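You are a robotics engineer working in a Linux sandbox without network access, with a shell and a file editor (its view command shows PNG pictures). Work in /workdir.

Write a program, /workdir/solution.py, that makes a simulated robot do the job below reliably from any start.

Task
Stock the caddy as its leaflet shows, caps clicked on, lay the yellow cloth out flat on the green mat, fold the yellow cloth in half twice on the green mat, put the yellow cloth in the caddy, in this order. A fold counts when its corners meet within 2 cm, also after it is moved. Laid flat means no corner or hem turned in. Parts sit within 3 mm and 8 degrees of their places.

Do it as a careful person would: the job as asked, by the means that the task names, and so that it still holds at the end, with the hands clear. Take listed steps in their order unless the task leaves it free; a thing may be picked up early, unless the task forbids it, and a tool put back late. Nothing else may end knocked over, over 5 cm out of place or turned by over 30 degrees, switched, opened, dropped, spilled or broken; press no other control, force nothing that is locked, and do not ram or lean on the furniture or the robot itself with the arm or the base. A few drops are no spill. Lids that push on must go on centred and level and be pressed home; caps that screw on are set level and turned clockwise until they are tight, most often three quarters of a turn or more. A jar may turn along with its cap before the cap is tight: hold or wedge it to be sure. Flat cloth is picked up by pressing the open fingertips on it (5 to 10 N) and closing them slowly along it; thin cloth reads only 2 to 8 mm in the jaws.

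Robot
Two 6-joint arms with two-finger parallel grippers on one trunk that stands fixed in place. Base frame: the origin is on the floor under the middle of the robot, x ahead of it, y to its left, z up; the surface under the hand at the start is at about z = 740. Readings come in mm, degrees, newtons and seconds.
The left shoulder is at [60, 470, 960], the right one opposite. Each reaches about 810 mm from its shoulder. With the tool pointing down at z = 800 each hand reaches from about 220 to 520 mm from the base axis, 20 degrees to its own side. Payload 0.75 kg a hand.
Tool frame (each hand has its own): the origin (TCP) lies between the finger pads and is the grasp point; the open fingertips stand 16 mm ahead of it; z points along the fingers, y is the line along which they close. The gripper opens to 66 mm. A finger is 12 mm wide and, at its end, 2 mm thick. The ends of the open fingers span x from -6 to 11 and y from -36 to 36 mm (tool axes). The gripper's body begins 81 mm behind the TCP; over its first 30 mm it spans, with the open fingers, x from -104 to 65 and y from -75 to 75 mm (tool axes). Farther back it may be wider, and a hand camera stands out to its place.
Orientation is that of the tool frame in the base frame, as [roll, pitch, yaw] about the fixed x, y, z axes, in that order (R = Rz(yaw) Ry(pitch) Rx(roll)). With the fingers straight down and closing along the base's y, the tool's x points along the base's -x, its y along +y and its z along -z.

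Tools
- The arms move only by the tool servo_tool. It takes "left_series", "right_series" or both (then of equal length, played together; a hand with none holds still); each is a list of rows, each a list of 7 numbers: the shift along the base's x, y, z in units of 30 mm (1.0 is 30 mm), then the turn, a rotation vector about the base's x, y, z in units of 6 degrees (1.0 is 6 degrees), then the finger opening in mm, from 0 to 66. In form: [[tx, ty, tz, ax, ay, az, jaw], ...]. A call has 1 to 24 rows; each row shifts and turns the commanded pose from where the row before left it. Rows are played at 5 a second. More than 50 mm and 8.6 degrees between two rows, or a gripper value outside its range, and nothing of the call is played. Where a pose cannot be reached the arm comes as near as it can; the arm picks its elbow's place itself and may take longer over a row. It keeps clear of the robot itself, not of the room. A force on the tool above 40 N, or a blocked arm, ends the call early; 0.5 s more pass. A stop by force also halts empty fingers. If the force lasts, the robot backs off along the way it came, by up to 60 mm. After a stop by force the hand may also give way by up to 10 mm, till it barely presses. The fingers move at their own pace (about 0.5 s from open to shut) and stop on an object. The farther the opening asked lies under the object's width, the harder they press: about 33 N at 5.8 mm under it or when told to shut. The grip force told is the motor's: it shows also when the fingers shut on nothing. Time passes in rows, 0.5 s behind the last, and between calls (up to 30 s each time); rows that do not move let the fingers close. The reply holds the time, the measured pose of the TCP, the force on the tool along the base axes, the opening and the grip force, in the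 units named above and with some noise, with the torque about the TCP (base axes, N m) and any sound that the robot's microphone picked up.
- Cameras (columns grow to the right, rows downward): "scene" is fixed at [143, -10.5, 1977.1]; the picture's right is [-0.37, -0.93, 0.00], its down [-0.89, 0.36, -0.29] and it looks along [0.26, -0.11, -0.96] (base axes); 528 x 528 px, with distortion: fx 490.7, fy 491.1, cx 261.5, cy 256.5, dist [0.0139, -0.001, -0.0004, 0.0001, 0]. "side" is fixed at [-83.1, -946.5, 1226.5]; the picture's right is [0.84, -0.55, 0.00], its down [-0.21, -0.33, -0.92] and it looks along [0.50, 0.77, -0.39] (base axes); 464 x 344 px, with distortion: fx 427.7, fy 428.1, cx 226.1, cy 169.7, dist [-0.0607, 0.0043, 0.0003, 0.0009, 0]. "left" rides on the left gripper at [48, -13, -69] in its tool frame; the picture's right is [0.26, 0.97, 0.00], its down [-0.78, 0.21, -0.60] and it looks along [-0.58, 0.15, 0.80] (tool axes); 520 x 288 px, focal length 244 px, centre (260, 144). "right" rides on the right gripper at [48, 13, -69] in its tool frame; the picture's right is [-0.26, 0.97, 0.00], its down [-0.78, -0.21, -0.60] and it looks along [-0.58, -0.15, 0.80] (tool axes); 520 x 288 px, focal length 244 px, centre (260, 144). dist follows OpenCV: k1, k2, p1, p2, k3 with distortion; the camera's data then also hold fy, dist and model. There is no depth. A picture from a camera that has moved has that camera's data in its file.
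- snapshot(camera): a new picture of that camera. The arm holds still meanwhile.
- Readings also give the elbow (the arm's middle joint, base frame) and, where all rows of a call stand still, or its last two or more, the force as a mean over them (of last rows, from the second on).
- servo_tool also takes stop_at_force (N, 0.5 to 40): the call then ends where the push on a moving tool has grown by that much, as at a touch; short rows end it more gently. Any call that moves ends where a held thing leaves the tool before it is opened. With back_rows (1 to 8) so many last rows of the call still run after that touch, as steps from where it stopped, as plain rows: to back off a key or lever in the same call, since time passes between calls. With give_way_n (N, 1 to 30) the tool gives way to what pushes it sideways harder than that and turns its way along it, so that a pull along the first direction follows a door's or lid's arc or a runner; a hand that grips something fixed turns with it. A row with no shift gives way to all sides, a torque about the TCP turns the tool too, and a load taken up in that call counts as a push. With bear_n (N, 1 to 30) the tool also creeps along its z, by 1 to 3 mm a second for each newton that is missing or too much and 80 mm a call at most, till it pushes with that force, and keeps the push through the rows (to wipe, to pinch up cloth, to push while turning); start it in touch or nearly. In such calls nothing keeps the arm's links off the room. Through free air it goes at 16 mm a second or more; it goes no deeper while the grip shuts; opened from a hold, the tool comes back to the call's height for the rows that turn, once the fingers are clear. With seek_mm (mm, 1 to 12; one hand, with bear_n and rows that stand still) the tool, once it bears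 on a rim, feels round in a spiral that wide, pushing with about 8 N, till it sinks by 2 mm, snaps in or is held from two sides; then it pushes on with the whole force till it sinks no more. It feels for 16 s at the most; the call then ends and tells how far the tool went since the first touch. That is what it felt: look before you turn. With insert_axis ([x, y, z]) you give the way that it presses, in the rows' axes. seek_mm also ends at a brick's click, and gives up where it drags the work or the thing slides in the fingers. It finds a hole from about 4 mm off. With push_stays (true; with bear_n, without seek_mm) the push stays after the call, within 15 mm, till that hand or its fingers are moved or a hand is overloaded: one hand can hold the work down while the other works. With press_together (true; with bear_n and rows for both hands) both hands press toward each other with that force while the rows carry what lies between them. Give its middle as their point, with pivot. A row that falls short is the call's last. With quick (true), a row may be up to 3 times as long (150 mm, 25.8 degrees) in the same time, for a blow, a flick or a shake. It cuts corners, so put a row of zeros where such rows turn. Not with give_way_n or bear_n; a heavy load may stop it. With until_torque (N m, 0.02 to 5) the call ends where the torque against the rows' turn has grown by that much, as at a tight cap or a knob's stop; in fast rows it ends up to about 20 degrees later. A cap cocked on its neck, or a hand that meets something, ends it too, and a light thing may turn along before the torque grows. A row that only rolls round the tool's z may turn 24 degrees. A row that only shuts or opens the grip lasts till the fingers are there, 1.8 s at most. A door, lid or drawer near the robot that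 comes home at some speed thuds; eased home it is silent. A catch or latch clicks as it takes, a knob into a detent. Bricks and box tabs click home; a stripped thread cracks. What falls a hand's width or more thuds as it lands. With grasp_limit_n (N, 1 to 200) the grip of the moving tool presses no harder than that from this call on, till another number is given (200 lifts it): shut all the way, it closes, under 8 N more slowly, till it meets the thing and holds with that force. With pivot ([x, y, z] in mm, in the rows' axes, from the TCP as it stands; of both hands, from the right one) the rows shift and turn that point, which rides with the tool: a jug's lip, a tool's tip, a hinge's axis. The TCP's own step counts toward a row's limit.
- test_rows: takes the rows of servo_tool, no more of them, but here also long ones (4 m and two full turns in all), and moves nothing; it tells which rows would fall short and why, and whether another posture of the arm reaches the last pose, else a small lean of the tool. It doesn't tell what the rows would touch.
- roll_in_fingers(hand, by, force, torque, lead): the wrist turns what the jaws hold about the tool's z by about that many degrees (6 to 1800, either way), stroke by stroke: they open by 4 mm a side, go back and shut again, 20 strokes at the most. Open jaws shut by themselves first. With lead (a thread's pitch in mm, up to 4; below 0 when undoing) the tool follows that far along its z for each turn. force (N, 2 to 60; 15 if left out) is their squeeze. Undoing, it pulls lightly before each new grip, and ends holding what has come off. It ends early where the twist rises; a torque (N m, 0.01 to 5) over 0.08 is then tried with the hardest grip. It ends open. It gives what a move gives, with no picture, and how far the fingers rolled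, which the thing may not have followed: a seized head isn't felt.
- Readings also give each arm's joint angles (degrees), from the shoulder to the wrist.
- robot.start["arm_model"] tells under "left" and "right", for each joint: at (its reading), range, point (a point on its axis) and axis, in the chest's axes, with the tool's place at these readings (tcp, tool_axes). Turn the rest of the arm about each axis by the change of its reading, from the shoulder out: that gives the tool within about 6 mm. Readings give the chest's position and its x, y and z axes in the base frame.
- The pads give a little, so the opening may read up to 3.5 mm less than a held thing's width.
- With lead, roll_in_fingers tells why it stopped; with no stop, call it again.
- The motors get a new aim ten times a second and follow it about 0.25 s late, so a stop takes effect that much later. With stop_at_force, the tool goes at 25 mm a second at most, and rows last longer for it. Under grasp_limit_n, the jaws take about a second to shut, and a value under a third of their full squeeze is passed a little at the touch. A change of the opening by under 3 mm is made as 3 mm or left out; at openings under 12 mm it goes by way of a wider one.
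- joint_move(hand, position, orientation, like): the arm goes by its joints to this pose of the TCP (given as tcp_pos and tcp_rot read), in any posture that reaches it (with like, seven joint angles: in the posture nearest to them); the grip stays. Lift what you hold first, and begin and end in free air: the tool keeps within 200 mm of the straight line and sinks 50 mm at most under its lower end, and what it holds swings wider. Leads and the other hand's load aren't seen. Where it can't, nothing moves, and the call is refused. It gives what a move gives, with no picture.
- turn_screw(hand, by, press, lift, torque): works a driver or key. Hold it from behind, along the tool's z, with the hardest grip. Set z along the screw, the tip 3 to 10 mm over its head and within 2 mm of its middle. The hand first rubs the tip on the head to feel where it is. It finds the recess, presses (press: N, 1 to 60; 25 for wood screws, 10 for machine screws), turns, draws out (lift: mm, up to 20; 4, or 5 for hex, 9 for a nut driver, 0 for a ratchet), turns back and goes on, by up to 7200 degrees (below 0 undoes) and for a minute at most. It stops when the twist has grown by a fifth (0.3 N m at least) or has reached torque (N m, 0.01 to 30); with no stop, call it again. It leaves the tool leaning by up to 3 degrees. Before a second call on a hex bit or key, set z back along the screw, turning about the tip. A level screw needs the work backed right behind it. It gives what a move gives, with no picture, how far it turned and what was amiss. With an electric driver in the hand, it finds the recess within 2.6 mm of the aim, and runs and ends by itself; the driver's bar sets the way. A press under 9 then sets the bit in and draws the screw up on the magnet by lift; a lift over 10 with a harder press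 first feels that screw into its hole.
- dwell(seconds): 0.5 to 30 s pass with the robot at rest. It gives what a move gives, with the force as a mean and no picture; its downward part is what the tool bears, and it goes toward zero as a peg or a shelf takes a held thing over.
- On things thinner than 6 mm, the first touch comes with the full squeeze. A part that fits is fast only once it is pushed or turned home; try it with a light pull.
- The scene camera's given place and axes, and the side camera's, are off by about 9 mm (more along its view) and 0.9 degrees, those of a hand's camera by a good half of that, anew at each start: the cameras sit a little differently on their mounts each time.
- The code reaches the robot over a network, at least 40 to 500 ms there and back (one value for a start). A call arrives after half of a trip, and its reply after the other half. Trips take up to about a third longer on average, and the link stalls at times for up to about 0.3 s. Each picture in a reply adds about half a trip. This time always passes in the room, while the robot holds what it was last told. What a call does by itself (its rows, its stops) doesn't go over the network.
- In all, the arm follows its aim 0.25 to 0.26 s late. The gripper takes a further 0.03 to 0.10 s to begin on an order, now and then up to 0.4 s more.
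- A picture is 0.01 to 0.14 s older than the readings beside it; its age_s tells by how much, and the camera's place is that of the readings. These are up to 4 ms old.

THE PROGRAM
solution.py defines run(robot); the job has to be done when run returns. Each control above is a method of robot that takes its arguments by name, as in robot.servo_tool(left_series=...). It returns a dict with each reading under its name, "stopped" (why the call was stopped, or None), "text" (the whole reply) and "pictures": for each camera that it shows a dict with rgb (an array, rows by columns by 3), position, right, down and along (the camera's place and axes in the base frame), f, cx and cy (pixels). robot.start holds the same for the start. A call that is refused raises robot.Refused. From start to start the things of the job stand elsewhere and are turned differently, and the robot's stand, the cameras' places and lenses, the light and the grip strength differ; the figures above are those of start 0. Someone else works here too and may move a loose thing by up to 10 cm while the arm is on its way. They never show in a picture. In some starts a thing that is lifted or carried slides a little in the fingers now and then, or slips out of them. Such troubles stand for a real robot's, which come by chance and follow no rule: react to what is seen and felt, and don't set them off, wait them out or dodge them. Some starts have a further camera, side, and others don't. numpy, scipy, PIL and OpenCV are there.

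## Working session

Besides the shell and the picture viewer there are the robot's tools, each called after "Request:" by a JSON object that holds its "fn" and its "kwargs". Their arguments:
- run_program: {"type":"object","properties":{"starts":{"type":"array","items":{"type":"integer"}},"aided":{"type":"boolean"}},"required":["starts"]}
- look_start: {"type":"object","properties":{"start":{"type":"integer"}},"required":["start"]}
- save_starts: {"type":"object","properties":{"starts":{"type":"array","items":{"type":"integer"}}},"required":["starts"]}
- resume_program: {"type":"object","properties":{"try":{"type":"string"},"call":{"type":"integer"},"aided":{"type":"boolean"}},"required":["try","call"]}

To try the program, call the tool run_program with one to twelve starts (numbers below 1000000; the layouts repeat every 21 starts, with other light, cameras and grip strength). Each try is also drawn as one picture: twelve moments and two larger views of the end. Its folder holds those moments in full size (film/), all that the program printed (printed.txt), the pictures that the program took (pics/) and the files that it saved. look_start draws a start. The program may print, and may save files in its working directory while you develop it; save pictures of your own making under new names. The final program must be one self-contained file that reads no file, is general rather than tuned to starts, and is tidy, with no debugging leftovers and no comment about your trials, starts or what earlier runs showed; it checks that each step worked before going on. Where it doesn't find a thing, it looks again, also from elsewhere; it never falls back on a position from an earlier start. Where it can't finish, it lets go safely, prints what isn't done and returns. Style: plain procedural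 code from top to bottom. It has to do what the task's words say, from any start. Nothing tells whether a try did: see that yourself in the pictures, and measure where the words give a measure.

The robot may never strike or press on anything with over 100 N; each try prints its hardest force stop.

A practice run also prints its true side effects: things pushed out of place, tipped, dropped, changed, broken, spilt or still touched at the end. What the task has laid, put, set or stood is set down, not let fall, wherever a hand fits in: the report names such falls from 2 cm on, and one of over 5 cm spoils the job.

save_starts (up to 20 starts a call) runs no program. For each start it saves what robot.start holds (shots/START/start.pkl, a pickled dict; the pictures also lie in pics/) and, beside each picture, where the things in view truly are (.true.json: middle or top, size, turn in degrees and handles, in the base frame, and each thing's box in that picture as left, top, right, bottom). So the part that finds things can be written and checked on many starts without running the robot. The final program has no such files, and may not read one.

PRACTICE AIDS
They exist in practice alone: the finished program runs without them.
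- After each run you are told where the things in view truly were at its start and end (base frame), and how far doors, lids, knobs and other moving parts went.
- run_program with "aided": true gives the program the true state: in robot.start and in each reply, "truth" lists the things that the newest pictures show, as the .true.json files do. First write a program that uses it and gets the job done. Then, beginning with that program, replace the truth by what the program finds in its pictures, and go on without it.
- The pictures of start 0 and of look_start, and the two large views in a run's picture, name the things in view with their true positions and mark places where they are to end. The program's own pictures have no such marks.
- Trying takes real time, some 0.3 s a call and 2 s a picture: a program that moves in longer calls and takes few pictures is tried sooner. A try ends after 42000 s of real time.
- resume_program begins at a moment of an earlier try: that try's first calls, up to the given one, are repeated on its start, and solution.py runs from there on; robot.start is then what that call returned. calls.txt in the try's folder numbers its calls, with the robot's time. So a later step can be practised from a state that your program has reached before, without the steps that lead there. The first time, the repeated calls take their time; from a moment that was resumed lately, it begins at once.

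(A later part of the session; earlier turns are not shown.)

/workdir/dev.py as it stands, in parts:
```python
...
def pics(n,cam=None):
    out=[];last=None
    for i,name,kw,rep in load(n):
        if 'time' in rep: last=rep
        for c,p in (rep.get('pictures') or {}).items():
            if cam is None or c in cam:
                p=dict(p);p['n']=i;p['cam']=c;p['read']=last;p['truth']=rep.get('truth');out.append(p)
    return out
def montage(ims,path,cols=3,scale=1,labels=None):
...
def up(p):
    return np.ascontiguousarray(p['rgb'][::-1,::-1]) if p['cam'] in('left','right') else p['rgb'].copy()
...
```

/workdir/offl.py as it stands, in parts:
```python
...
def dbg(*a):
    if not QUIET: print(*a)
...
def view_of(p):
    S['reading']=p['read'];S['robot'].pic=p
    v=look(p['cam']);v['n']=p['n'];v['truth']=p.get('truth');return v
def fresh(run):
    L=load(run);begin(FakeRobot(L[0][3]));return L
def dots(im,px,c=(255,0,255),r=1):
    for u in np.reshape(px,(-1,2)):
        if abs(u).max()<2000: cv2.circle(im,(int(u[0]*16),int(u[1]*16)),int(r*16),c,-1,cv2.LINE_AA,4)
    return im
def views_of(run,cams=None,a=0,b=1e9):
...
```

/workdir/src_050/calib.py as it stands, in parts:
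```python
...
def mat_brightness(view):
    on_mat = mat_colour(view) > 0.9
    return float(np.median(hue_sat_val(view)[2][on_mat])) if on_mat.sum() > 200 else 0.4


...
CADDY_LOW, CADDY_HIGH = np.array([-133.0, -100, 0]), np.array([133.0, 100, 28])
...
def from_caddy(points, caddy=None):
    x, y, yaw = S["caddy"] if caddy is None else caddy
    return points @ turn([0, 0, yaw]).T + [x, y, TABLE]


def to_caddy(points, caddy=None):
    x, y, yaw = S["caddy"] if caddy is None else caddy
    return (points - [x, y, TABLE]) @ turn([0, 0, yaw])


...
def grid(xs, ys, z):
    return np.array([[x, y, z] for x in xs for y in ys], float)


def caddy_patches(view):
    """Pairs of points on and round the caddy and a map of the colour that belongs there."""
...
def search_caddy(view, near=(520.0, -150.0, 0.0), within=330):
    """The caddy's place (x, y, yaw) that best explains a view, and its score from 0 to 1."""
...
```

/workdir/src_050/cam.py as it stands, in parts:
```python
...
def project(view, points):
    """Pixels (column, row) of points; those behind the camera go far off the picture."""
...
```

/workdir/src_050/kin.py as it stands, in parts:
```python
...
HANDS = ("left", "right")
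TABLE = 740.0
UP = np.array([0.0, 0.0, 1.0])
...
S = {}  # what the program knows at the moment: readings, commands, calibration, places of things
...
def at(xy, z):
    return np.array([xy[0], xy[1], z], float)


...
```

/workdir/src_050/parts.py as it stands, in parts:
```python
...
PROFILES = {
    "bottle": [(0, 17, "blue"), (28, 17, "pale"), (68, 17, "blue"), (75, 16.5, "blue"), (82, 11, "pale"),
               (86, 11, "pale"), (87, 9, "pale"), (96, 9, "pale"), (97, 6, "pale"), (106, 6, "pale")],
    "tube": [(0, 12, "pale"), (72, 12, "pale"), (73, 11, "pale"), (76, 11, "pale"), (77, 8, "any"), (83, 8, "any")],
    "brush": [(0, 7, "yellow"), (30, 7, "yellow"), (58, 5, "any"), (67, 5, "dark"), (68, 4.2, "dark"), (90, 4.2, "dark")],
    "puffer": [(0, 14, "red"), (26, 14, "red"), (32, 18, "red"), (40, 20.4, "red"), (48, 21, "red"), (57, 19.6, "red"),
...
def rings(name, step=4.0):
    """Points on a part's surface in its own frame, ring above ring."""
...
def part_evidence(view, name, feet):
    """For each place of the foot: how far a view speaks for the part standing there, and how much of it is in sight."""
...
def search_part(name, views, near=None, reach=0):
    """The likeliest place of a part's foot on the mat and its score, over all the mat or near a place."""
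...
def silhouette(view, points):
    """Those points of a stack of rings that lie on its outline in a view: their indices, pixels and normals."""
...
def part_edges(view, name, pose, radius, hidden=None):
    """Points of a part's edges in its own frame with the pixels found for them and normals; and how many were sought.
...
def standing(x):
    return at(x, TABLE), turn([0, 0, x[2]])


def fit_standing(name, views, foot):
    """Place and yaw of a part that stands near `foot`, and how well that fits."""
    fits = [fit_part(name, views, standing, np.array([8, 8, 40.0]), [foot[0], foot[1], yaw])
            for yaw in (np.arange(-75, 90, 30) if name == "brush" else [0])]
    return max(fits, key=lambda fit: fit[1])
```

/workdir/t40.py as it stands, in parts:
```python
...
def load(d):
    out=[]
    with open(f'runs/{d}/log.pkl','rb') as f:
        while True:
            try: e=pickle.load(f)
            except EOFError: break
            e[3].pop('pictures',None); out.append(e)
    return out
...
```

```bash
cd /workdir && head -60 runs/053_start50/dbg.txt | cut -c1-260; sed -n 95,135p src/calib.py
```

```text
[14 14s] calib right [ 0.   0.3 -1.   2.1  1.3  0.3 -0.   0.  -3.5 -0.2 -0.   0.2  0.6 -5.6  5.1] [ 495.8 -253.1    0.7] [192 203 150 162 142 189] [202 204 157 163 144 191] [0.96, 0.98, 1.07]
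[29 35s] calib left [  1.3  -0.4  -0.1  -2.2   1.2  -2.  -12.1   3.4  -0.3  -0.2  -0.   -0.2   0.2   2.8 -14.2] [ 495.8 -253.1    0.7] [189 181 153 172] [189 181 153 174] [0.96, 0.97, 1.08]
[30 38s] STOP None [('left hand out of reach, approached as far as the arm can', 'row 6 (row 6: joint 5 at its end (1 is at the shoulder); short by 11.0 mm and 3.0 degrees)')]
[34 42s] scene [-0.5 -0.6 -0.  -1.2 -1.9  5.1] [211, 219, 224] 248.81005764827194 [ 495.8 -253.1    0.7]
[34 42s] seen bottle [ 302.  -386.1  740. ] 0.56
[34 42s] seen tube [ 242.  -228.1  740. ] 0.45
[34 42s] seen brush [ 288.  -299.1  740. ] 0.6
[34 42s] seen puffer [415.  -67.1 740. ] 0.73
[34 42s] seen lid [ 319.  -151.1  740. ] 0.73
[34 42s] seen cap [ 474.  -418.1  740. ] 0.86
[36 49s] first bottle [ 310.3 -391.     6.7] 0.72 0.27
[43 55s] seen bottle [ 302.  -386.1  740. ] 0.6
[43 55s] seen tube [ 244.  -239.1  740. ] 0.58
[43 55s] seen brush [ 286.  -302.1  740. ] 0.5
[43 55s] seen puffer [417.  -66.1 740. ] 0.6
[43 55s] seen lid [ 321.  -153.1  740. ] 0.68
[43 55s] seen cap [ 476.  -418.1  740. ] 0.81
[45 58s] first bottle [ 311.2 -384.9   21.7] 0.71 0.35
[45 58s] plans [[1.9, 20.0, -41.3, 30.0, 34.0], [1.9, 20.0, 78.7, 30.0, 34.0]]
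[49 64s] second [ 306.9 -390.7   23.1] 0.24 [ 307.  -390.9   19.7] 0.24 20 -41 30
[57 72s] seen bottle [ 302.  -387.1  740. ] 0.6
[57 72s] seen tube [ 245.  -239.1  740. ] 0.6
[57 72s] seen brush [ 287.  -302.1  740. ] 0.49
[57 72s] seen puffer [417.  -65.1 740. ] 0.6
[57 72s] seen lid [ 316.  -147.1  740. ] 0.65
[57 72s] seen cap [ 475.  -416.1  740. ] 0.81
[59 75s] first bottle [ 310.  -397.    -6.7] 0.66 0.25
[66 82s] seen bottle [ 302.  -385.1  740. ] 0.59
[66 82s] seen tube [ 243.  -238.1  740. ] 0.6
[66 82s] seen brush [ 286.  -301.1  740. ] 0.56
[66 82s] seen puffer [417.  -66.1 740. ] 0.61
[66 82s] seen lid [ 318.  -148.1  740. ] 0.65
[66 82s] seen cap [ 475.  -417.1  740. ] 0.81
[68 85s] first bottle [ 312.6 -389.5   34.9] 0.72 0.33
[68 85s] plans [[1.9, 20.0, -42.3, 30.0, 34.0], [1.9, 20.0, 77.7, 30.0, 34.0]]
[72 90s] second [ 311.7 -392.9   36.6] 0.2 [ 310.7 -392.7   36.2] 0.19 20 -42 30
[80 98s] seen bottle [ 302.  -387.1  740. ] 0.6
[80 98s] seen tube [ 243.  -238.1  740. ] 0.59
[80 98s] seen brush [ 287.  -302.1  740. ] 0.57
[80 98s] seen puffer [417.  -64.1 740. ] 0.62
[80 98s] seen lid [ 317.  -148.1  740. ] 0.7
[80 98s] seen cap [ 476.  -417.1  740. ] 0.81
[82 101s] first bottle [ 312.  -384.    42.8] 0.71 0.3
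[82 101s] plans [[1.9, 20.0, -41.2, 30.0, 34.0], [1.9, 20.0, 78.8, 30.0, 34.0]]
[86 106s] second [ 307.1 -390.9   45.6] 0.22 [ 306.9 -390.7   52.4] 0.26 20 -41 30
[94 115s] seen bottle [ 302.  -386.1  740. ] 0.6
[94 115s] seen tube [ 245.  -238.1  740. ] 0.6
[94 115s] seen brush [ 286.  -301.1  740. ] 0.52
[94 115s] seen puffer [416.  -65.1 740. ] 0.64
[94 115s] seen lid [ 321.  -153.1  740. ] 0.66
[94 115s] seen cap [ 476.  -417.1  740. ] 0.81
[96 118s] first bottle [ 310.2 -397.1  -13.7] 0.65 0.2
[97 120s] DONE bottle (array([-298.5, -201.5]), -4.0, 0)
[98 122s] STOP None [('right hand out of reach, approached as far as the arm can', 'row 9 (row 9: joint 5 at its end (1 is at the shoulder); short by 22.0 mm and 7.0 degrees)')]
[99 123s] STOP None [('right hand out of reach, approached as far as the arm can', 'row 1 (row 1: joint 5 at its end (1 is at the shoulder); short by 21.0 mm and 7.0 degrees)')]
[100 124s] STOP None [('right hand out of reach, approached as far as the arm can', 'row 1 (row 1: joint 5 at its end (1 is at the shoulder); short by 22.0 mm and 7.0 degrees)')]
[101 124s] first tube [ 225.  -218.1    0. ] 0.56 0.0
[108 130s] seen bottle [ 302.  -387.1  740. ] 0.6
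[108 130s] seen tube [ 245.  -239.1  740. ] 0.6
[108 130s] seen brush [ 286.  -302.1  740. ] 0.5
        return nudged(raw, S["model"][name])
    raw["chain"] = chain(name, read_joints(name))
    raw["free"] = clear_of_fingers(raw, reading(name, "gripper_width"))
    return dict(calibrated(raw, S["model"][name]), raw=raw)


def fit_mount(hand, views):
    """Finds how the camera sits on the hand from the outline of the open fingers."""
    background = np.max([view["rgb"].max(2) for view in views], 0)
    image = cv2.GaussianBlur(np.minimum(background, 130).astype(np.float32), (0, 0), 0.7)
    camera = dict(views[0], **camera_in_tool(hand), free=np.ones(image.shape, np.float32))
    samples, x = finger_outline(OPEN), np.zeros(6)
    for radius in (40, 25, 12, 6, 3):
        pixels, normals, found = find_edges(nudged(camera, x), image, samples, radius, 6)
        edges = samples[found, :3], pixels[found], normals[found]
        x = least_squares(lambda x: np.r_[softened(edge_errors(nudged(camera, x), *edges), radius / 6),
                                          0.5 * x / MODEL_SPREAD[9:]], x).x
    S["model"][hand][9:] = x
    S["fingers"][hand] = camera, edges


def softened(errors, scale):
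    """Errors whose squares grow ever more slowly beyond `scale`, so that strays count little."""
    return np.sign(errors) * scale * np.sqrt(np.log1p((errors / scale)**2))


def grid(xs, ys, z):
    return np.array([[x, y, z] for x in xs for y in ys], float)


def caddy_patches(view):
    """Pairs of points on and round the caddy and a map of the colour that belongs there."""
    _, sat, val = hue_sat_val(view)
    level = mat_brightness(view)
    white = ramp(sat, 0.28, 0.18) * ramp(val, 0.9 * level, 1.2 * level)
    dark = ramp(val, 0.75 * level, 0.55 * level) * ramp(sat, 0.6, 0.45)
    around = np.vstack([grid(np.linspace(-130, 110, 8), (-116, 116), 10), grid([-152], np.linspace(-90, 90, 6), 10)])
    patches = [(grid(np.linspace(-120, 52, 6), np.linspace(-88, 88, 6), 8), white),
               (grid((80, 101, 122), np.linspace(-88, 88, 8), 27), dark), (around, mat_colour(view))]
    return [(points, np.where(view["free"] > 0, cv2.blur(colour, (3, 3)), 0.4)) for points, colour in patches]
```

```bash
cd /workdir && cat dev.py offl.py | head -90; sed -n 135,172p src/calib.py
```

```text
import pickle,glob,numpy as np,cv2
np.set_printoptions(precision=2,suppress=True,linewidth=200)
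def rundir(n):
    return glob.glob('/workdir/runs/%03d_*'%int(n))[0] if str(n).isdigit() else n
def load(n):
    out=[]
    with open(rundir(n)+'/log.pkl','rb') as f:
        while True:
            try: out.append(pickle.load(f))
            except Exception: break
    return out
def pics(n,cam=None):
    out=[];last=None
    for i,name,kw,rep in load(n):
        if 'time' in rep: last=rep
        for c,p in (rep.get('pictures') or {}).items():
            if cam is None or c in cam:
                p=dict(p);p['n']=i;p['cam']=c;p['read']=last;p['truth']=rep.get('truth');out.append(p)
    return out
def montage(ims,path,cols=3,scale=1,labels=None):
    o=[]
    h=max(i.shape[0] for i in ims);w=max(i.shape[1] for i in ims)
    for k,im in enumerate(ims):
        if im.ndim==2: im=np.dstack([im]*3)
        b=np.zeros((h,w,3),np.uint8);b[:im.shape[0],:im.shape[1]]=im
        b=cv2.resize(b,None,fx=scale,fy=scale,interpolation=cv2.INTER_CUBIC if scale>1 else cv2.INTER_AREA)
        b=np.ascontiguousarray(b[:,:,::-1])
        if labels: cv2.putText(b,str(labels[k]),(4,18),0,0.6,(255,0,255),2)
        o.append(b)
    while len(o)%cols:o.append(np.zeros_like(o[0]))
    cv2.imwrite(path,np.vstack([np.hstack(o[i:i+cols]) for i in range(0,len(o),cols)]),[cv2.IMWRITE_JPEG_QUALITY,92])
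def up(p):
    return np.ascontiguousarray(p['rgb'][::-1,::-1]) if p['cam'] in('left','right') else p['rgb'].copy()
def tr(p,name):
    for t in (p.get('truth') or []):
        if name in t['name']: return t
# offline helpers: load the source modules without a robot
from dev import *
import os
def dbg(*a):
    if not QUIET: print(*a)
QUIET=False
for m in ('kin','cam','motion','calib','survey','parts','stock','cloth','fold','main'):
    if os.path.exists(f'/workdir/src/{m}.py'): exec(open(f'/workdir/src/{m}.py').read())
class FakeRobot:
    Refused=RuntimeError
    def __init__(s,start): s.start=start
    def snapshot(s,camera): return {'pictures':{camera:s.pic}}
def view_of(p):
    S['reading']=p['read'];S['robot'].pic=p
    v=look(p['cam']);v['n']=p['n'];v['truth']=p.get('truth');return v
def fresh(run):
    L=load(run);begin(FakeRobot(L[0][3]));return L
def dots(im,px,c=(255,0,255),r=1):
    for u in np.reshape(px,(-1,2)):
        if abs(u).max()<2000: cv2.circle(im,(int(u[0]*16),int(u[1]*16)),int(r*16),c,-1,cv2.LINE_AA,4)
    return im
def views_of(run,cams=None,a=0,b=1e9):
    L=fresh(run);st=[]
    with open(run+'/state.pkl','rb') as f:
        while True:
            try: st.append(pickle.load(f))
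            except EOFError: break
    rb=S['robot'];S.update(st[-1][1][0]);S['robot']=rb
    return [view_of(p) for p in pics(run,cams) if a<=p['n']<=b and p['read'] is not None],st[-1][1][1]


def search_caddy(view, near=(520.0, -150.0, 0.0), within=330):
    """The caddy's place (x, y, yaw) that best explains a view, and its score from 0 to 1."""
    patches = caddy_patches(view)
    best, score = np.array(near), 0.0
    for reach, step, yaws in ((within, 15, np.arange(-24, 25, 8)), (16, 4, np.arange(-6, 7, 2))):
        shifts = grid(*[np.arange(-reach, reach + 1, step)] * 2, 0)
        centre, score = best, 0.0
        for yaw in yaws:
            caddy = centre + [0, 0, yaw]
            scores = np.mean([sample(colour, project(view, from_caddy(points, caddy) + shifts[:, None]), 0.3, 0).mean(1)
                              for points, colour in patches], 0)
            if scores.max() > score:
                best, score = caddy + shifts[scores.argmax()], scores.max()
    return best, score


def aimed_at_caddy(view, reach, count):
    """The view with its camera turned so that the caddy appears where it is known to be: the likeliest ways."""
    patches = [(from_caddy(points), colour) for points, colour in caddy_patches(view)]
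    angles = np.linspace(-reach, reach, 13)
    turns = np.array([[a, b, c, 0, 0, 0] for a in angles for b in angles for c in angles[2:11:2]])
    scores = np.array([sum(sample(colour, project(nudged(view, x), points), 0.4, 0).mean() for points, colour in patches)
                       for x in turns])
    chosen = []
    for _ in range(count):
        x = turns[scores.argmax()]
        scores[np.linalg.norm(turns - x, axis=1) < 0.35 * reach] = 0
        chosen.append(nudged(view, x))
    return chosen


def greenness(view):
    rgb = view["rgb"] * S["gain"].get(view["name"], np.ones(3))
    return cv2.GaussianBlur((rgb[..., 1] - rgb[..., 0]).astype(np.float32), (0, 0), 0.7)
```

```bash
cd /workdir && cat > t55.py <<'E'
from offl import *
L=fresh('runs/053_start42');P=[p for p in pics('runs/053_start42') if p['n']<=9]
ims=[];lab=[]
for p in P:
    if p['n']>0 and p['cam']=='scene':
        v=view_of(p);print(search_caddy(v),mat_brightness(v))
        ims+=[p['rgb']]+[(c*255).astype(np.uint8) for _,c in caddy_patches(v)];lab+=['scene','white','dark','mat']
    elif p['n']>0: ims.append(up(p));lab.append(p['n'])
montage(ims[:6],'v/a.jpg',cols=3,labels=lab,scale=0.8)
E
python3 t55.py
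```

```text
(array([ 494., -319.,    0.]), np.float32(0.89867073)) 0.49413615465164185
```

View /workdir/v/a.jpg

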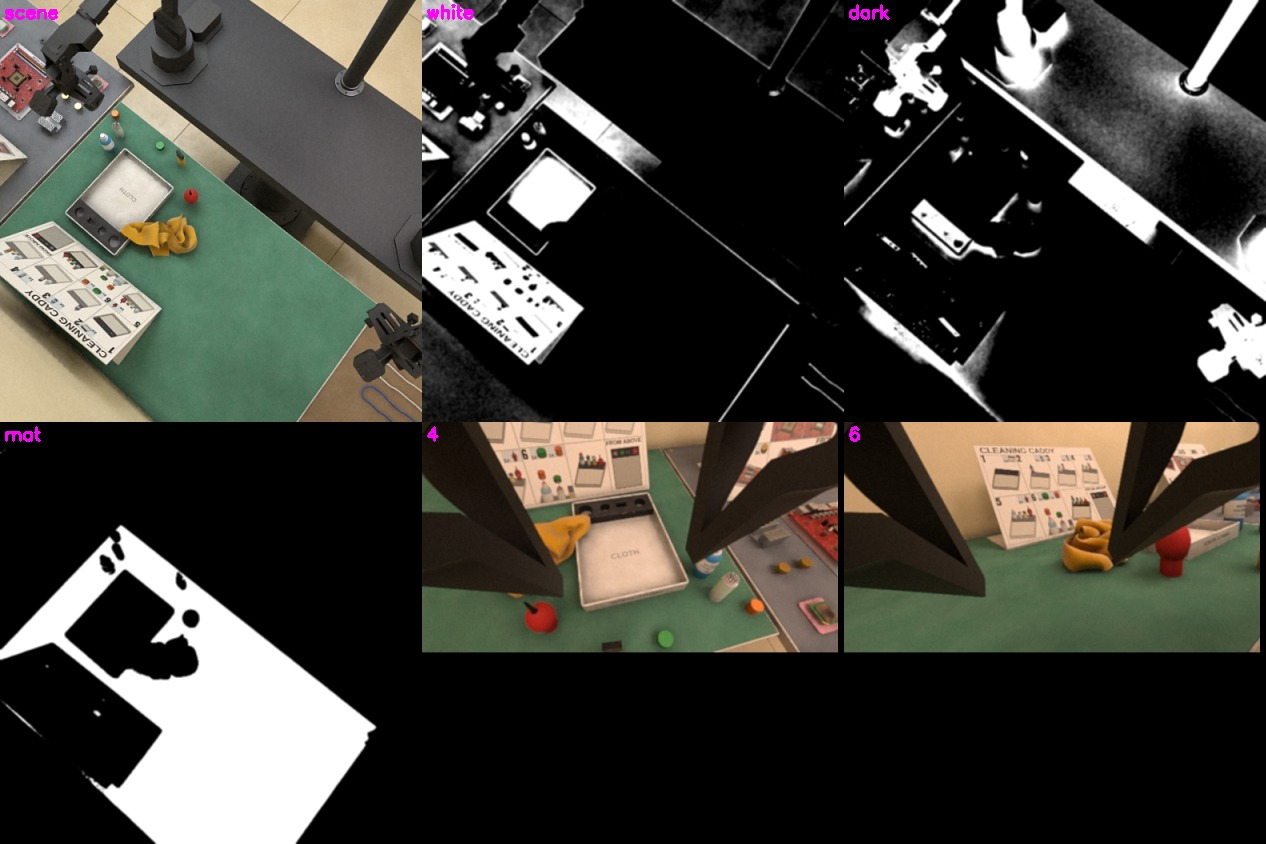

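```bash
cd /workdir && cat > t56.py <<'E'
from offl import *
V,K=views_of('runs/053_start50',None,0,50)
ims=[];lab=[]
for v in V:
    if v['name']=='right' and v['n'] in (4,16,17,18,19,20,36,45,49):
        im=v['rgb'].copy();ims.append(np.ascontiguousarray(im[::-1,::-1]));lab.append(v['n'])
print(S['gain'],S['model']['right'])
montage(ims,'v/a.jpg',cols=2,labels=lab,scale=1.2)
E
python3 t56.py
```

```text
{'right': array([0.96, 0.98, 1.07]), 'left': array([0.96, 0.97, 1.08]), 'scene': array([1.  , 0.96, 1.04])} [ 0.    0.33 -0.99  2.05  1.31  0.29 -0.    0.   -3.53 -0.17 -0.02  0.25  0.59 -5.61  5.11]
```

View /workdir/v/a.jpg

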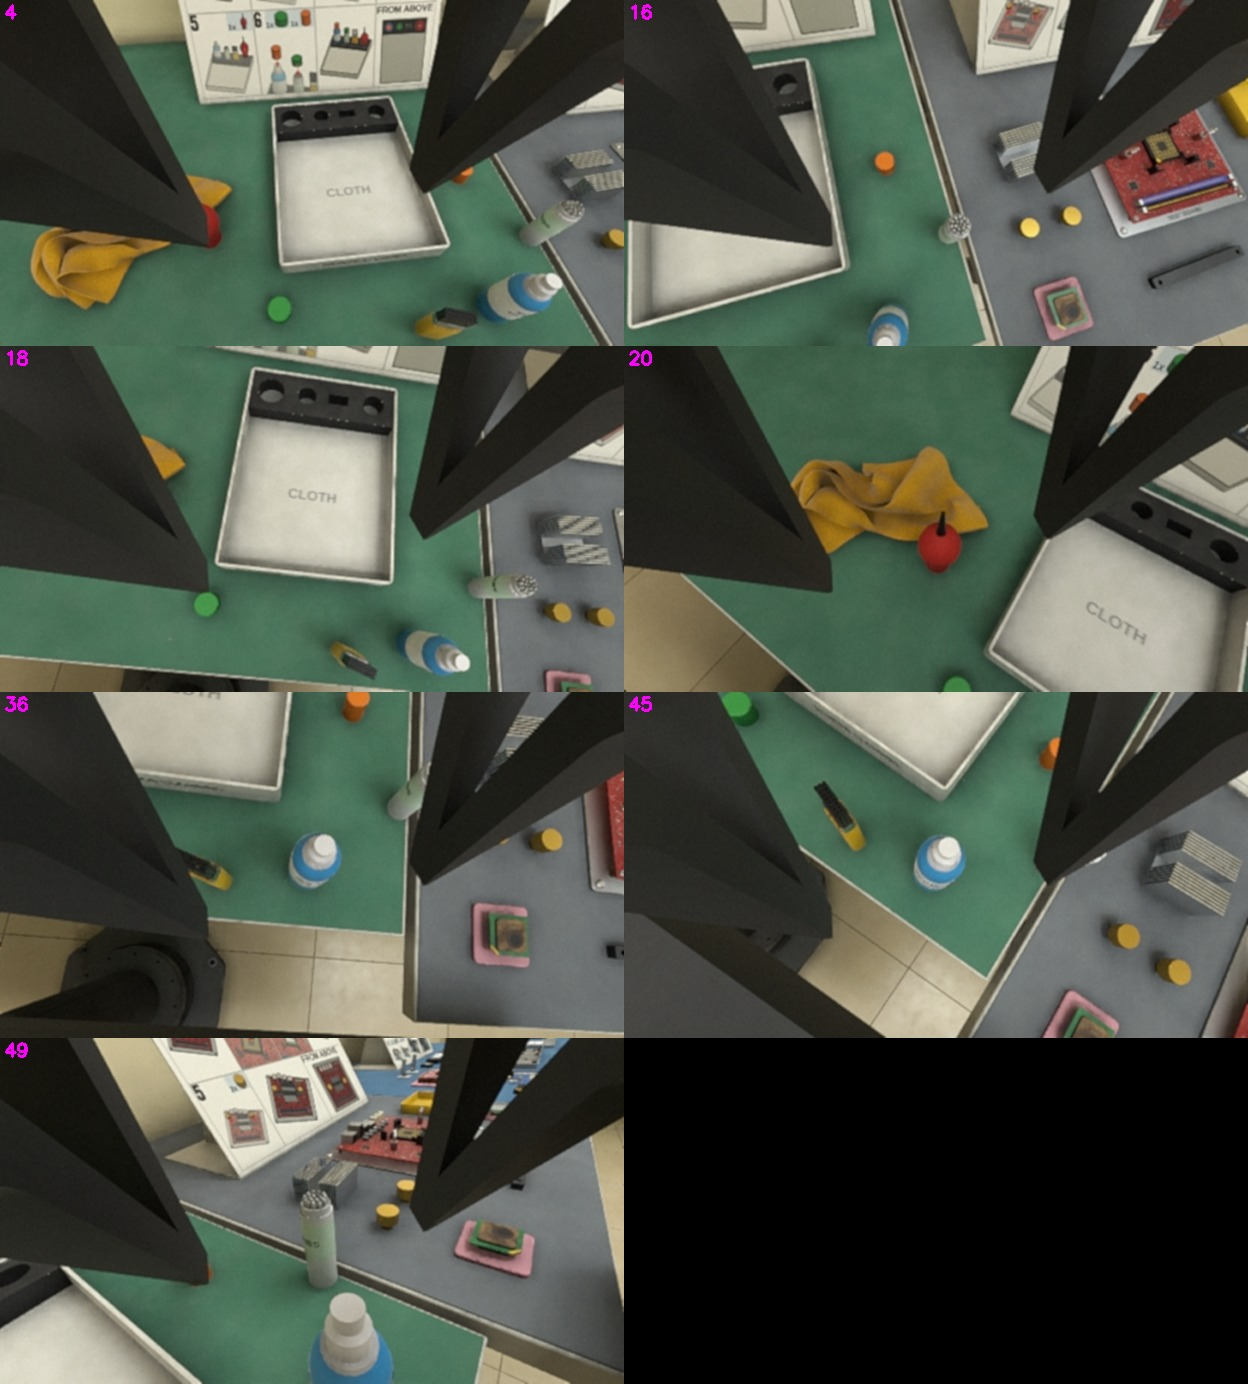

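```bash
cd /workdir && cat > t57.py <<'E'
from offl import *
QUIET=True
V,K=views_of('runs/053_start50',None,0,100)
S['caddy']=np.array([495.8,-253.1,0.7])
W=lambda p:from_caddy(np.array(p,float)-at(K['c0'],TABLE))
foot=W([303,-392,740]);print(foot,W([377,-478,740]))
ims=[];lab=[]
for v in V:
    if v['name']=='right' and v['n'] in (4,18,36,45,49,59,72):
        x,fit=fit_standing('bottle',[v],foot);print(v['n'],x,fit,v['t'])
        pose=standing(x);(p,px,nr),c=part_edges(v,'bottle',pose,2.5)
        u=project(v,foot+60*UP);k=4;M=np.array([[-k,0,200+u[0]*k],[0,-k,200+u[1]*k]]);im=cv2.warpAffine(v['rgb'],M,(400,400),flags=cv2.INTER_CUBIC)
        own=rings('bottle');ch,st,_=silhouette(v,own@pose[1].T+pose[0])
        dots(im,np.c_[st,np.ones(len(st))]@M.T,(255,0,0),1.5);dots(im,np.c_[px,np.ones(len(px))]@M.T,(255,255,0),1.5)
        ims.append(im);lab.append(f"{v['n']} {fit:.2f}")
montage(ims,'v/a.jpg',cols=4,labels=lab,scale=0.9)
sv=[v for v in V if v['name'] in HANDS and v['n']<=33]
t=W([377,-478,740])
print(search_part('tube',sv,t,9),search_part('tube',sv))
for v in sv: print(v['n'],np.round(part_evidence(v,'tube',t[None]),2).ravel(),np.round(part_evidence(v,'tube',np.array([[242,-228,740.]])),2).ravel())
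E
python3 t57.py
```

```text
[ 300.43 -387.5   740.  ] [ 375.47 -472.59  740.  ]
4 [ 300.91 -386.76   -3.26] 0.8807947019867549 [ 253.48 -180.28 1095.93]
18 [ 301.12 -386.73   -5.59] 0.8740157480314961 [ 333.   -234.51 1097.25]
36 [ 301.46 -387.82  -60.79] 0.5897435897435898 [ 258.56 -364.77 1008.92]
45 [ 301.55 -387.28  -25.61] 0.5714285714285714 [ 253.12 -389.77 1012.  ]
49 [ 300.98 -385.55  -14.09] 0.8589743589743589 [ 268.3  -330.02  928.05]
59 [ 301.15 -386.8    -4.39] 0.7582417582417582 [ 250.8  -340.4  1006.09]
72 [ 301.22 -385.46  -14.09] 0.9206349206349206 [ 270.72 -333.78  927.94]
(array([ 374.47, -467.59,  740.  ]), np.float64(0.3188161386748111)) (array([ 242. , -228.1,  740. ]), np.float64(0.4342800418591717))
0 [0.02 0.36] [0. 0.]
0 [0. 0.] [0. 0.]
4 [0.32 1.  ] [0. 0.]
6 [0. 0.] [0.71 1.  ]
8 [0. 0.] [0. 0.]
10 [0. 0.] [0. 0.]
12 [0. 0.] [0. 0.]
14 [0.33 1.  ] [0. 0.]
16 [0.54 1.  ] [0. 0.]
18 [0.31 1.  ] [0.25 0.5 ]
20 [0. 0.] [0. 0.]
23 [0. 0.] [0.47 0.79]
25 [0.2 1. ] [0. 0.]
27 [0. 0.] [0.12 0.21]
29 [0. 0.] [0.21 0.29]
32 [0. 0.] [0. 0.]
```

View /workdir/v/a.jpg

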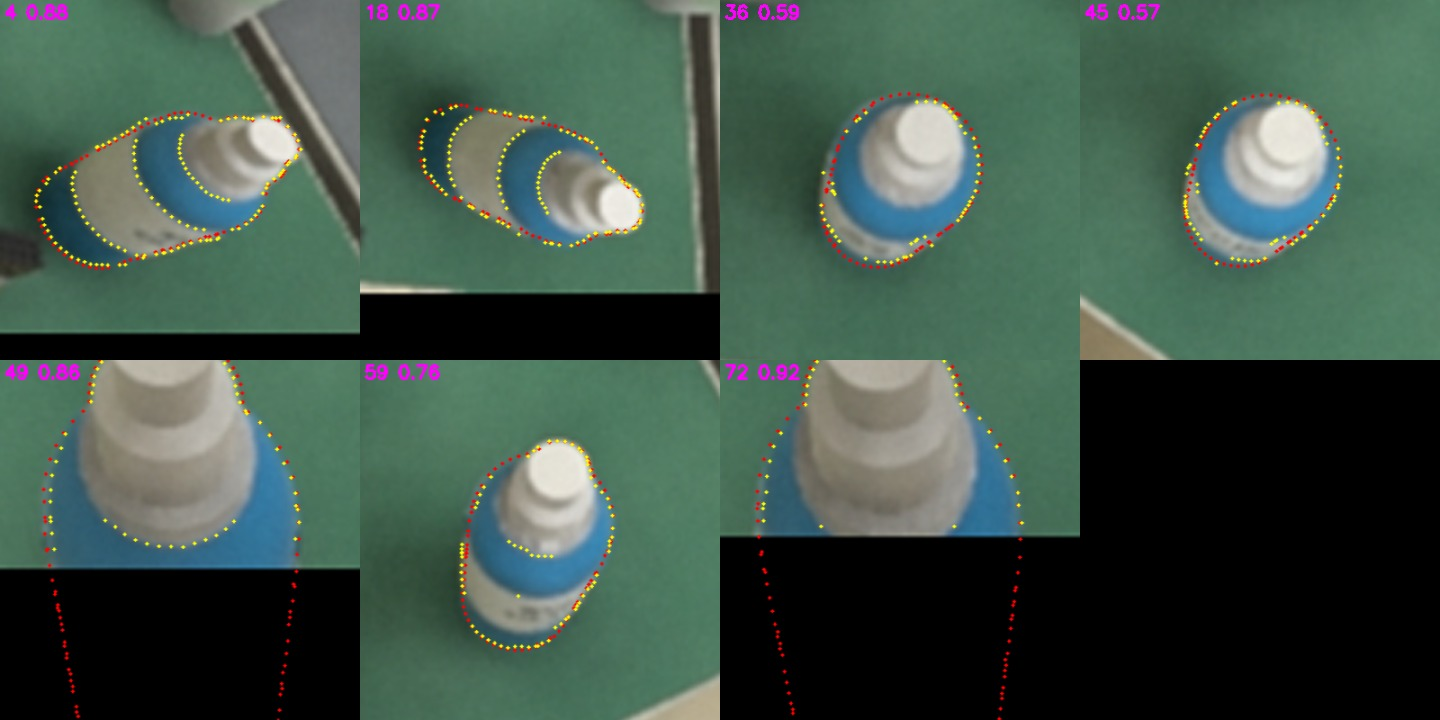

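```bash
cd /workdir && cat > t58.py <<'E'
from offl import *
import sys,re
QUIET=True
NAMES=dict(bottle='blue spray bottle',tube='swab tube',brush='yellow dusting brush',puffer='red air puffer',cap='orange spray cap',lid='green swab lid')
out=[]
for run in sorted(glob.glob('runs/032_*')+glob.glob('runs/053_*')):
    D=open(run+'/dbg.txt').read()
    m=re.search(r'\[(\d+) \d+s\] seen bottle',D)
    if not m: continue
    n=int(m[1]);L=fresh(run)
    with open(run+'/state.pkl','rb') as f:
        while True:
            k,st=pickle.load(f)
            if k>n: break
    rb=S['robot'];S.update(st[0]);S['robot']=rb;K=st[1]
    P=[p for p in pics(run) if 0<p['n']<=n+2]
    V=[view_of(p) for p in P]
    T={}
    for _,_,_,rep in L[:n+1]:
        for t in rep.get('truth') or []: T[t['name']]=t
    W=lambda p:at(from_caddy(np.array(p,float)-at(T['white cleaning caddy']['centre'],TABLE)),TABLE)
    out.append((run,{k:v for k,v in S.items() if k not in('robot','reading')},[{k:v for k,v in v.items() if k not in('truth','raw')} for v in V],{k:W(T[v]['centre']) for k,v in NAMES.items()},n))
pickle.dump(out,open('surveys.pkl','wb'));print(len(out))
E
python3 t58.py; ls -la surveys.pkl; cat > t59.py <<'E'
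from offl import *
QUIET=True
for run,st,V,T,n in pickle.load(open('surveys.pkl','rb')):
    S.update(st);sv=[v for v in V if v['name'] in HANDS and v['n']<=n];o=[]
    x,y,_=S['caddy']
    feet=grid(np.arange(S['front']+15,x+160,6),np.arange(y-300,y+480,6),TABLE);feet=feet[(np.abs(to_caddy(feet)[:,:2])>CADDY_HIGH[:2]+5).any(1)]
    for name in PROFILES:
        r=[]
        for vs in (sv,[v for v in sv if v['name']=='right'][-3:]):
            e=np.array([part_evidence(v,name,feet) for v in vs]);sc=e[:,0].sum(0)/(e[:,1].sum(0)+0.08*len(vs))
            near=np.linalg.norm(feet-T[name],axis=1)<22
            r+=[sc[near].max(),sc[~near].max()]
        o.append(f"{name[:2]} {r[0]:.2f}/{r[1]:.2f} {r[2]:.2f}/{r[3]:.2f}"+('!' if r[0]<r[1]+0.05 or r[2]<r[3]+.05 else ' '))
    print(run[5:],' '.join(o),flush=True)
E
time python3 t59.py
```

```text
23
-rw-r--r-- 1 agent agent 451948870 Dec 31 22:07 surveys.pkl
032_start23 bo 0.60/0.26 0.67/0.42  tu 0.69/0.34 0.80/0.48  br 0.52/0.24 0.46/0.43! pu 0.60/0.04 0.66/0.18  li 0.55/0.00 0.51/0.00  ca 0.78/0.03 0.89/0.16 
032_start24 bo 0.51/0.31 0.52/0.43  tu 0.77/0.31 0.89/0.57  br 0.61/0.25 0.54/0.42  pu 0.74/0.10 0.67/0.40  li 0.41/0.00 0.81/0.00  ca 0.68/0.04 0.14/0.10!
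032_start25 bo 0.46/0.27 0.48/0.44! tu 0.65/0.34 0.89/0.43  br 0.58/0.33 0.51/0.42  pu 0.52/0.17 0.62/0.18  li 0.84/0.00 0.86/0.00  ca 0.77/0.09 0.74/0.38 
032_start29 bo 0.52/0.19 0.55/0.23  tu 0.41/0.34 0.47/0.42  br 0.50/0.30 0.51/0.38  pu 0.68/0.06 0.54/0.45  li 0.67/0.00 0.48/0.00  ca 0.81/0.07 0.81/0.16 
032_start30 bo 0.46/0.20 0.69/0.29  tu 0.65/0.36 0.84/0.51  br 0.55/0.23 0.47/0.40  pu 0.38/0.03 0.59/0.30  li 0.35/0.00 0.40/0.00  ca 0.69/0.01 0.86/0.25 
032_start31 bo 0.53/0.18 0.47/0.26  tu 0.58/0.36 0.79/0.74  br 0.47/0.23 0.40/0.51! pu 0.63/0.03 0.57/0.22  li 0.52/0.00 0.45/0.00  ca 0.63/0.04 0.64/0.25 
032_start32 bo 0.43/0.34 0.34/0.38! tu 0.73/0.31 0.80/0.47  br 0.59/0.24 0.26/0.31! pu 0.55/0.04 0.54/0.20  li 0.54/0.00 0.73/0.00  ca 0.75/0.01 0.83/0.04 
032_start33 bo 0.55/0.26 0.52/0.33  tu 0.77/0.30 0.89/0.63  br 0.61/0.25 0.36/0.39! pu 0.58/0.03 0.58/0.24  li 0.27/0.00 0.39/0.00  ca 0.83/0.08 0.81/0.28 
032_start34 bo 0.44/0.28 0.37/0.45! tu 0.85/0.30 0.80/0.50  br 0.68/0.26 0.67/0.43  pu 0.62/0.03 0.49/0.37  li 0.53/0.00 0.80/0.00  ca 0.57/0.03 0.68/0.26 
032_start38 bo 0.65/0.35 0.56/0.45  tu 0.79/0.38 0.89/0.46  br 0.64/0.31 0.59/0.43  pu 0.54/0.04 0.61/0.12  li 0.46/0.00 0.51/0.00  ca 0.85/0.04 0.81/0.09 
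032_start39 bo 0.67/0.24 0.62/0.39  tu 0.70/0.37 0.89/0.47  br 0.67/0.23 0.54/0.43  pu 0.76/0.02 0.72/0.22  li 0.74/0.00 0.89/0.00  ca 0.79/0.03 0.81/0.03 
032_start41 bo 0.51/0.35 0.55/0.36  tu 0.79/0.32 0.85/0.43  br 0.60/0.37 0.35/0.53! pu 0.55/0.14 0.73/0.15  li 0.60/0.00 0.74/0.00  ca 0.68/0.06 0.73/0.11 
053_start43 bo 0.47/0.16 0.52/0.39  tu 0.56/0.29 0.81/0.55  br 0.61/0.28 0.34/0.36! pu 0.52/0.02 0.71/0.19  li 0.72/0.00 0.48/0.00  ca 0.68/0.02 0.81/0.13 
053_start46 bo 0.50/0.26 0.52/0.39  tu 0.68/0.32 0.88/0.44  br 0.57/0.35 0.50/0.45! pu 0.60/0.09 0.72/0.20  li 0.84/0.00 0.88/0.00  ca 0.80/0.02 0.89/0.30 
053_start47 bo 0.28/0.17 0.00/0.45! tu 0.62/0.45 0.81/0.58  br 0.60/0.23 0.37/0.47! pu 0.74/0.06 0.63/0.29  li 0.66/0.03 0.70/0.00  ca 0.49/0.08 0.81/0.16 
053_start48 bo 0.47/0.21 0.44/0.28  tu 0.72/0.38 0.89/0.73  br 0.64/0.30 0.68/0.38  pu 0.65/0.03 0.64/0.19  li 0.74/0.00 0.81/0.00  ca 0.81/0.07 0.89/0.11 
053_start49 bo 0.47/0.20 0.47/0.27  tu 0.47/0.34 0.53/0.42  br 0.56/0.25 0.54/0.42  pu 0.45/0.02 0.68/0.14  li 0.60/0.00 0.73/0.00  ca 0.67/0.05 0.87/0.19 
053_start50 bo 0.54/0.18 0.54/0.25  tu 0.32/0.34 0.44/0.45! br 0.54/0.33 0.40/0.38! pu 0.70/0.04 0.54/0.43  li 0.72/0.00 0.65/0.00  ca 0.81/0.08 0.81/0.18 
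053_start54 bo 0.55/0.32 0.51/0.38  tu 0.77/0.33 0.89/0.62  br 0.58/0.31 0.35/0.40! pu 0.58/0.04 0.56/0.26  li 0.43/0.00 0.46/0.00  ca 0.80/0.05 0.81/0.24 
053_start56 bo 0.62/0.36 0.65/0.44  tu 0.78/0.38 0.83/0.47  br 0.58/0.27 0.43/0.49! pu 0.53/0.27 0.75/0.54  li 0.34/0.00 0.42/0.00  ca 0.66/0.07 0.81/0.11 
053_start57 bo 0.44/0.29 0.43/0.41! tu 0.75/0.42 0.80/0.57  br 0.63/0.19 0.35/0.40! pu 0.45/0.02 0.63/0.19  li 0.39/0.00 0.45/0.00  ca 0.76/0.09 0.81/0.17 
053_start58 bo 0.46/0.25 0.67/0.28  tu 0.63/0.34 0.76/0.57  br 0.72/0.29 0.48/0.40  pu 0.62/0.24 0.74/0.32  li 0.45/0.00 0.62/0.00  ca 0.73/0.02 0.81/0.12 
053_start61 bo 0.53/0.29 0.46/0.41! tu 0.60/0.35 0.78/0.68  br 0.71/0.27 0.71/0.51  pu 0.59/0.03 0.47/0.08  li 0.25/0.00 0.17/0.00  ca 0.48/0.03 0.81/0.07 
real	1m42.460s
user	1m39.347s
sys	0m2.107s
```

```bash
cd /workdir && cat > t60.py <<'E'
from offl import *
import time,sys
QUIET=True
def cands(name,views,k=3):
    x,y,_=S['caddy']
    feet=grid(np.arange(S['front']+15,x+160,6),np.arange(y-300,y+480,6),TABLE);feet=feet[(np.abs(to_caddy(feet)[:,:2])>CADDY_HIGH[:2]+5).any(1)]
    e=np.array([part_evidence(v,name,feet) for v in views]);sc=e[:,0].sum(0)/(e[:,1].sum(0)+0.08*len(views));out=[]
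    for _ in range(k):
        i=sc.argmax();f=feet[i];s=sc[i];sc[np.linalg.norm(feet-f,axis=1)<35]=-1
        vs=[views[j] for j in np.argsort(-e[:,1,i]-0.3*e[:,0,i])[:3] if e[j,1,i]>0.3]
        if s<0.15 or not vs: break
        f,s2=search_part(name,views,f,0)
        x,fit=fit_standing(name,vs,f);out.append((at(x,TABLE),s2,fit))
    return out
for run,st,V,T,n in pickle.load(open('surveys.pkl','rb'))[int(sys.argv[1])::2]:
    S.update(st);sv=[v for v in V if v['name'] in HANDS and v['n']<=n];o=[];t0=time.time()
    re=[v for v in sv if v['name']=='right'][-3:]+[v for v in sv if v['name']=='left'][-1:]+[v for v in V if v['name']=='scene' and v['n']<=n][-1:]
    for name in ('bottle','tube','brush','lid','cap'):
        r=''
        for vs in (sv,re):
            c=cands(name,vs);t=[k for k in c if np.linalg.norm(k[0]-T[name])<15];f=max([k for k in c if np.linalg.norm(k[0]-T[name])>=15],key=lambda k:k[1]+k[2],default=(0,0,0))
            t=t[0] if t else (0,0,0)
            r+=f" {t[1]*100:.0f}+{t[2]*100:.0f}/{f[1]*100:.0f}+{f[2]*100:.0f}"+('!' if t[1]+t[2]<f[1]+f[2]+.15 else '')
        o.append(name[:2]+r)
    print(run[5:],' | '.join(o),round(time.time()-t0),flush=True)
E
(OMP_NUM_THREADS=1 python3 t60.py 0 > /tmp/a0 2>&1 & OMP_NUM_THREADS=1 python3 t60.py 1 > /tmp/a1 2>&1; wait); cat /tmp/a0 /tmp/a1
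```

```text
032_start23 bo 63+93/29+22 60+92/41+38 | tu 69+90/36+36 83+91/44+28 | br 54+85/27+36 51+90/36+33 | li 62+80/0+0 36+88/0+0 | ca 78+83/0+0 87+73/0+0 10
032_start25 bo 53+84/29+21 46+75/33+26 | tu 68+86/37+21 88+92/50+45 | br 62+92/34+25 48+84/34+26 | li 86+94/0+0 80+93/0+0 | ca 79+98/0+0 83+98/22+38 10
032_start30 bo 51+83/24+19 58+83/42+24 | tu 69+88/30+24 85+93/44+38 | br 57+80/20+27 41+80/34+37 | li 45+70/0+0 57+85/0+0 | ca 73+90/0+0 86+95/0+0 11
032_start32 bo 45+78/34+12 33+68/40+18 | tu 73+93/32+36 81+95/59+51 | br 59+92/20+41 50+90/37+39 | li 60+97/0+0 43+83/0+0 | ca 81+98/0+0 85+85/0+0 10
032_start34 bo 47+71/32+20 44+66/34+29 | tu 86+88/32+33 83+97/39+40 | br 69+89/27+42 62+89/41+35 | li 64+95/0+0 63+96/0+0 | ca 65+91/0+0 77+73/0+0 9
032_start39 bo 69+90/30+23 60+69/42+26 | tu 72+94/39+43 88+89/38+38 | br 69+81/23+34 56+85/39+42 | li 81+90/0+0 83+92/0+0 | ca 80+92/0+0 82+78/0+0 10
053_start43 bo 49+88/17+17 53+85/47+35 | tu 57+93/29+17 83+94/51+37 | br 68+79/29+24 54+85/32+33 | li 72+93/0+0 68+89/0+0 | ca 79+91/0+0 75+84/0+0 10
053_start47 bo 0+0/34+49! 47+67/46+27 | tu 63+80/47+32 83+89/39+21 | br 60+77/24+31 56+83/40+34 | li 68+76/0+0 76+97/0+0 | ca 55+84/0+0 77+84/0+0 10
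053_start49 bo 56+85/22+25 52+79/23+29 | tu 49+86/41+30 59+89/41+41 | br 60+77/26+29 67+93/38+29 | li 64+81/0+0 59+97/0+0 | ca 70+99/0+0 72+98/0+0 9
053_start54 bo 59+93/37+18 61+80/42+23 | tu 77+96/34+33 88+94/44+42 | br 62+88/32+36 58+92/49+39 | li 52+81/0+0 51+79/0+0 | ca 84+100/0+0 77+98/20+22 8
053_start57 bo 45+83/35+14 43+80/43+17 | tu 76+89/43+30 83+95/52+44 | br 65+86/20+21 47+81/32+25 | li 43+86/0+0 51+90/0+0 | ca 80+97/0+0 82+85/0+0 9
053_start61 bo 55+85/30+13 40+74/43+17 | tu 60+84/40+39 82+86/47+69 | br 75+81/29+29 75+88/36+31 | li 41+98/0+0 43+76/0+0 | ca 57+98/0+0 85+93/0+0 8
032_start24 bo 54+72/37+16 55+64/48+23 | tu 78+80/34+34 88+88/52+33 | br 62+84/26+30 56+82/42+38 | li 47+80/0+0 52+85/0+0 | ca 69+74/0+0 83+87/0+0 10
032_start29 bo 56+84/18+21 59+82/20+19 | tu 41+83/39+33 50+82/44+42 | br 55+90/33+24 67+93/39+56 | li 67+89/0+0 61+95/0+0 | ca 84+97/0+0 81+96/0+0 10
032_start31 bo 59+82/18+17 43+69/36+22 | tu 61+94/39+24 84+91/44+53 | br 53+89/26+25 43+91/54+45 | li 52+93/0+0 20+100/0+0 | ca 68+84/0+0 84+91/0+0 10
032_start33 bo 59+93/38+15 59+83/44+18 | tu 77+95/31+31 88+88/44+33 | br 63+88/29+27 55+88/39+46 | li 50+77/0+0 50+88/0+0 | ca 85+99/0+0 80+88/0+0 9
032_start38 bo 70+95/38+12 55+85/42+16 | tu 79+91/38+32 88+95/39+38 | br 66+78/31+22 49+79/41+43 | li 48+95/0+0 24+90/0+0 | ca 85+90/0+0 83+100/0+0 10
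032_start41 bo 59+64/38+12 53+73/36+18 | tu 80+94/30+19 85+91/46+45 | br 62+76/38+35 36+67/42+37 | li 67+88/0+0 52+100/0+0 | ca 82+93/0+0 84+88/0+0 10
053_start46 bo 53+88/30+26 49+82/38+24 | tu 70+95/35+40 81+90/36+34 | br 61+89/38+30 65+88/27+33 | li 85+97/0+0 83+97/0+0 | ca 85+100/0+0 78+97/0+0 9
053_start48 bo 51+72/26+19 42+64/40+26 | tu 72+91/38+35 88+95/50+45 | br 64+89/28+32 61+95/40+28 | li 74+92/0+0 76+87/0+0 | ca 82+98/0+0 87+95/0+0 9
053_start50 bo 57+83/19+16 64+88/23+15 | tu 33+79/37+24 59+82/42+34 | br 60+85/34+31 63+86/35+31 | li 73+90/0+0 58+82/0+0 | ca 86+98/0+0 83+98/0+0 8
053_start56 bo 66+92/42+11 67+92/42+14 | tu 79+96/41+29 83+98/39+39 | br 60+78/28+33 56+81/39+33 | li 56+95/0+0 65+92/0+0 | ca 67+98/0+0 83+97/0+0 9
053_start58 bo 51+88/31+15 59+82/35+15 | tu 67+85/35+38 80+81/40+43 | br 74+80/32+22 56+86/40+28 | li 57+88/0+0 70+93/0+0 | ca 73+96/0+0 79+97/0+0 9
```

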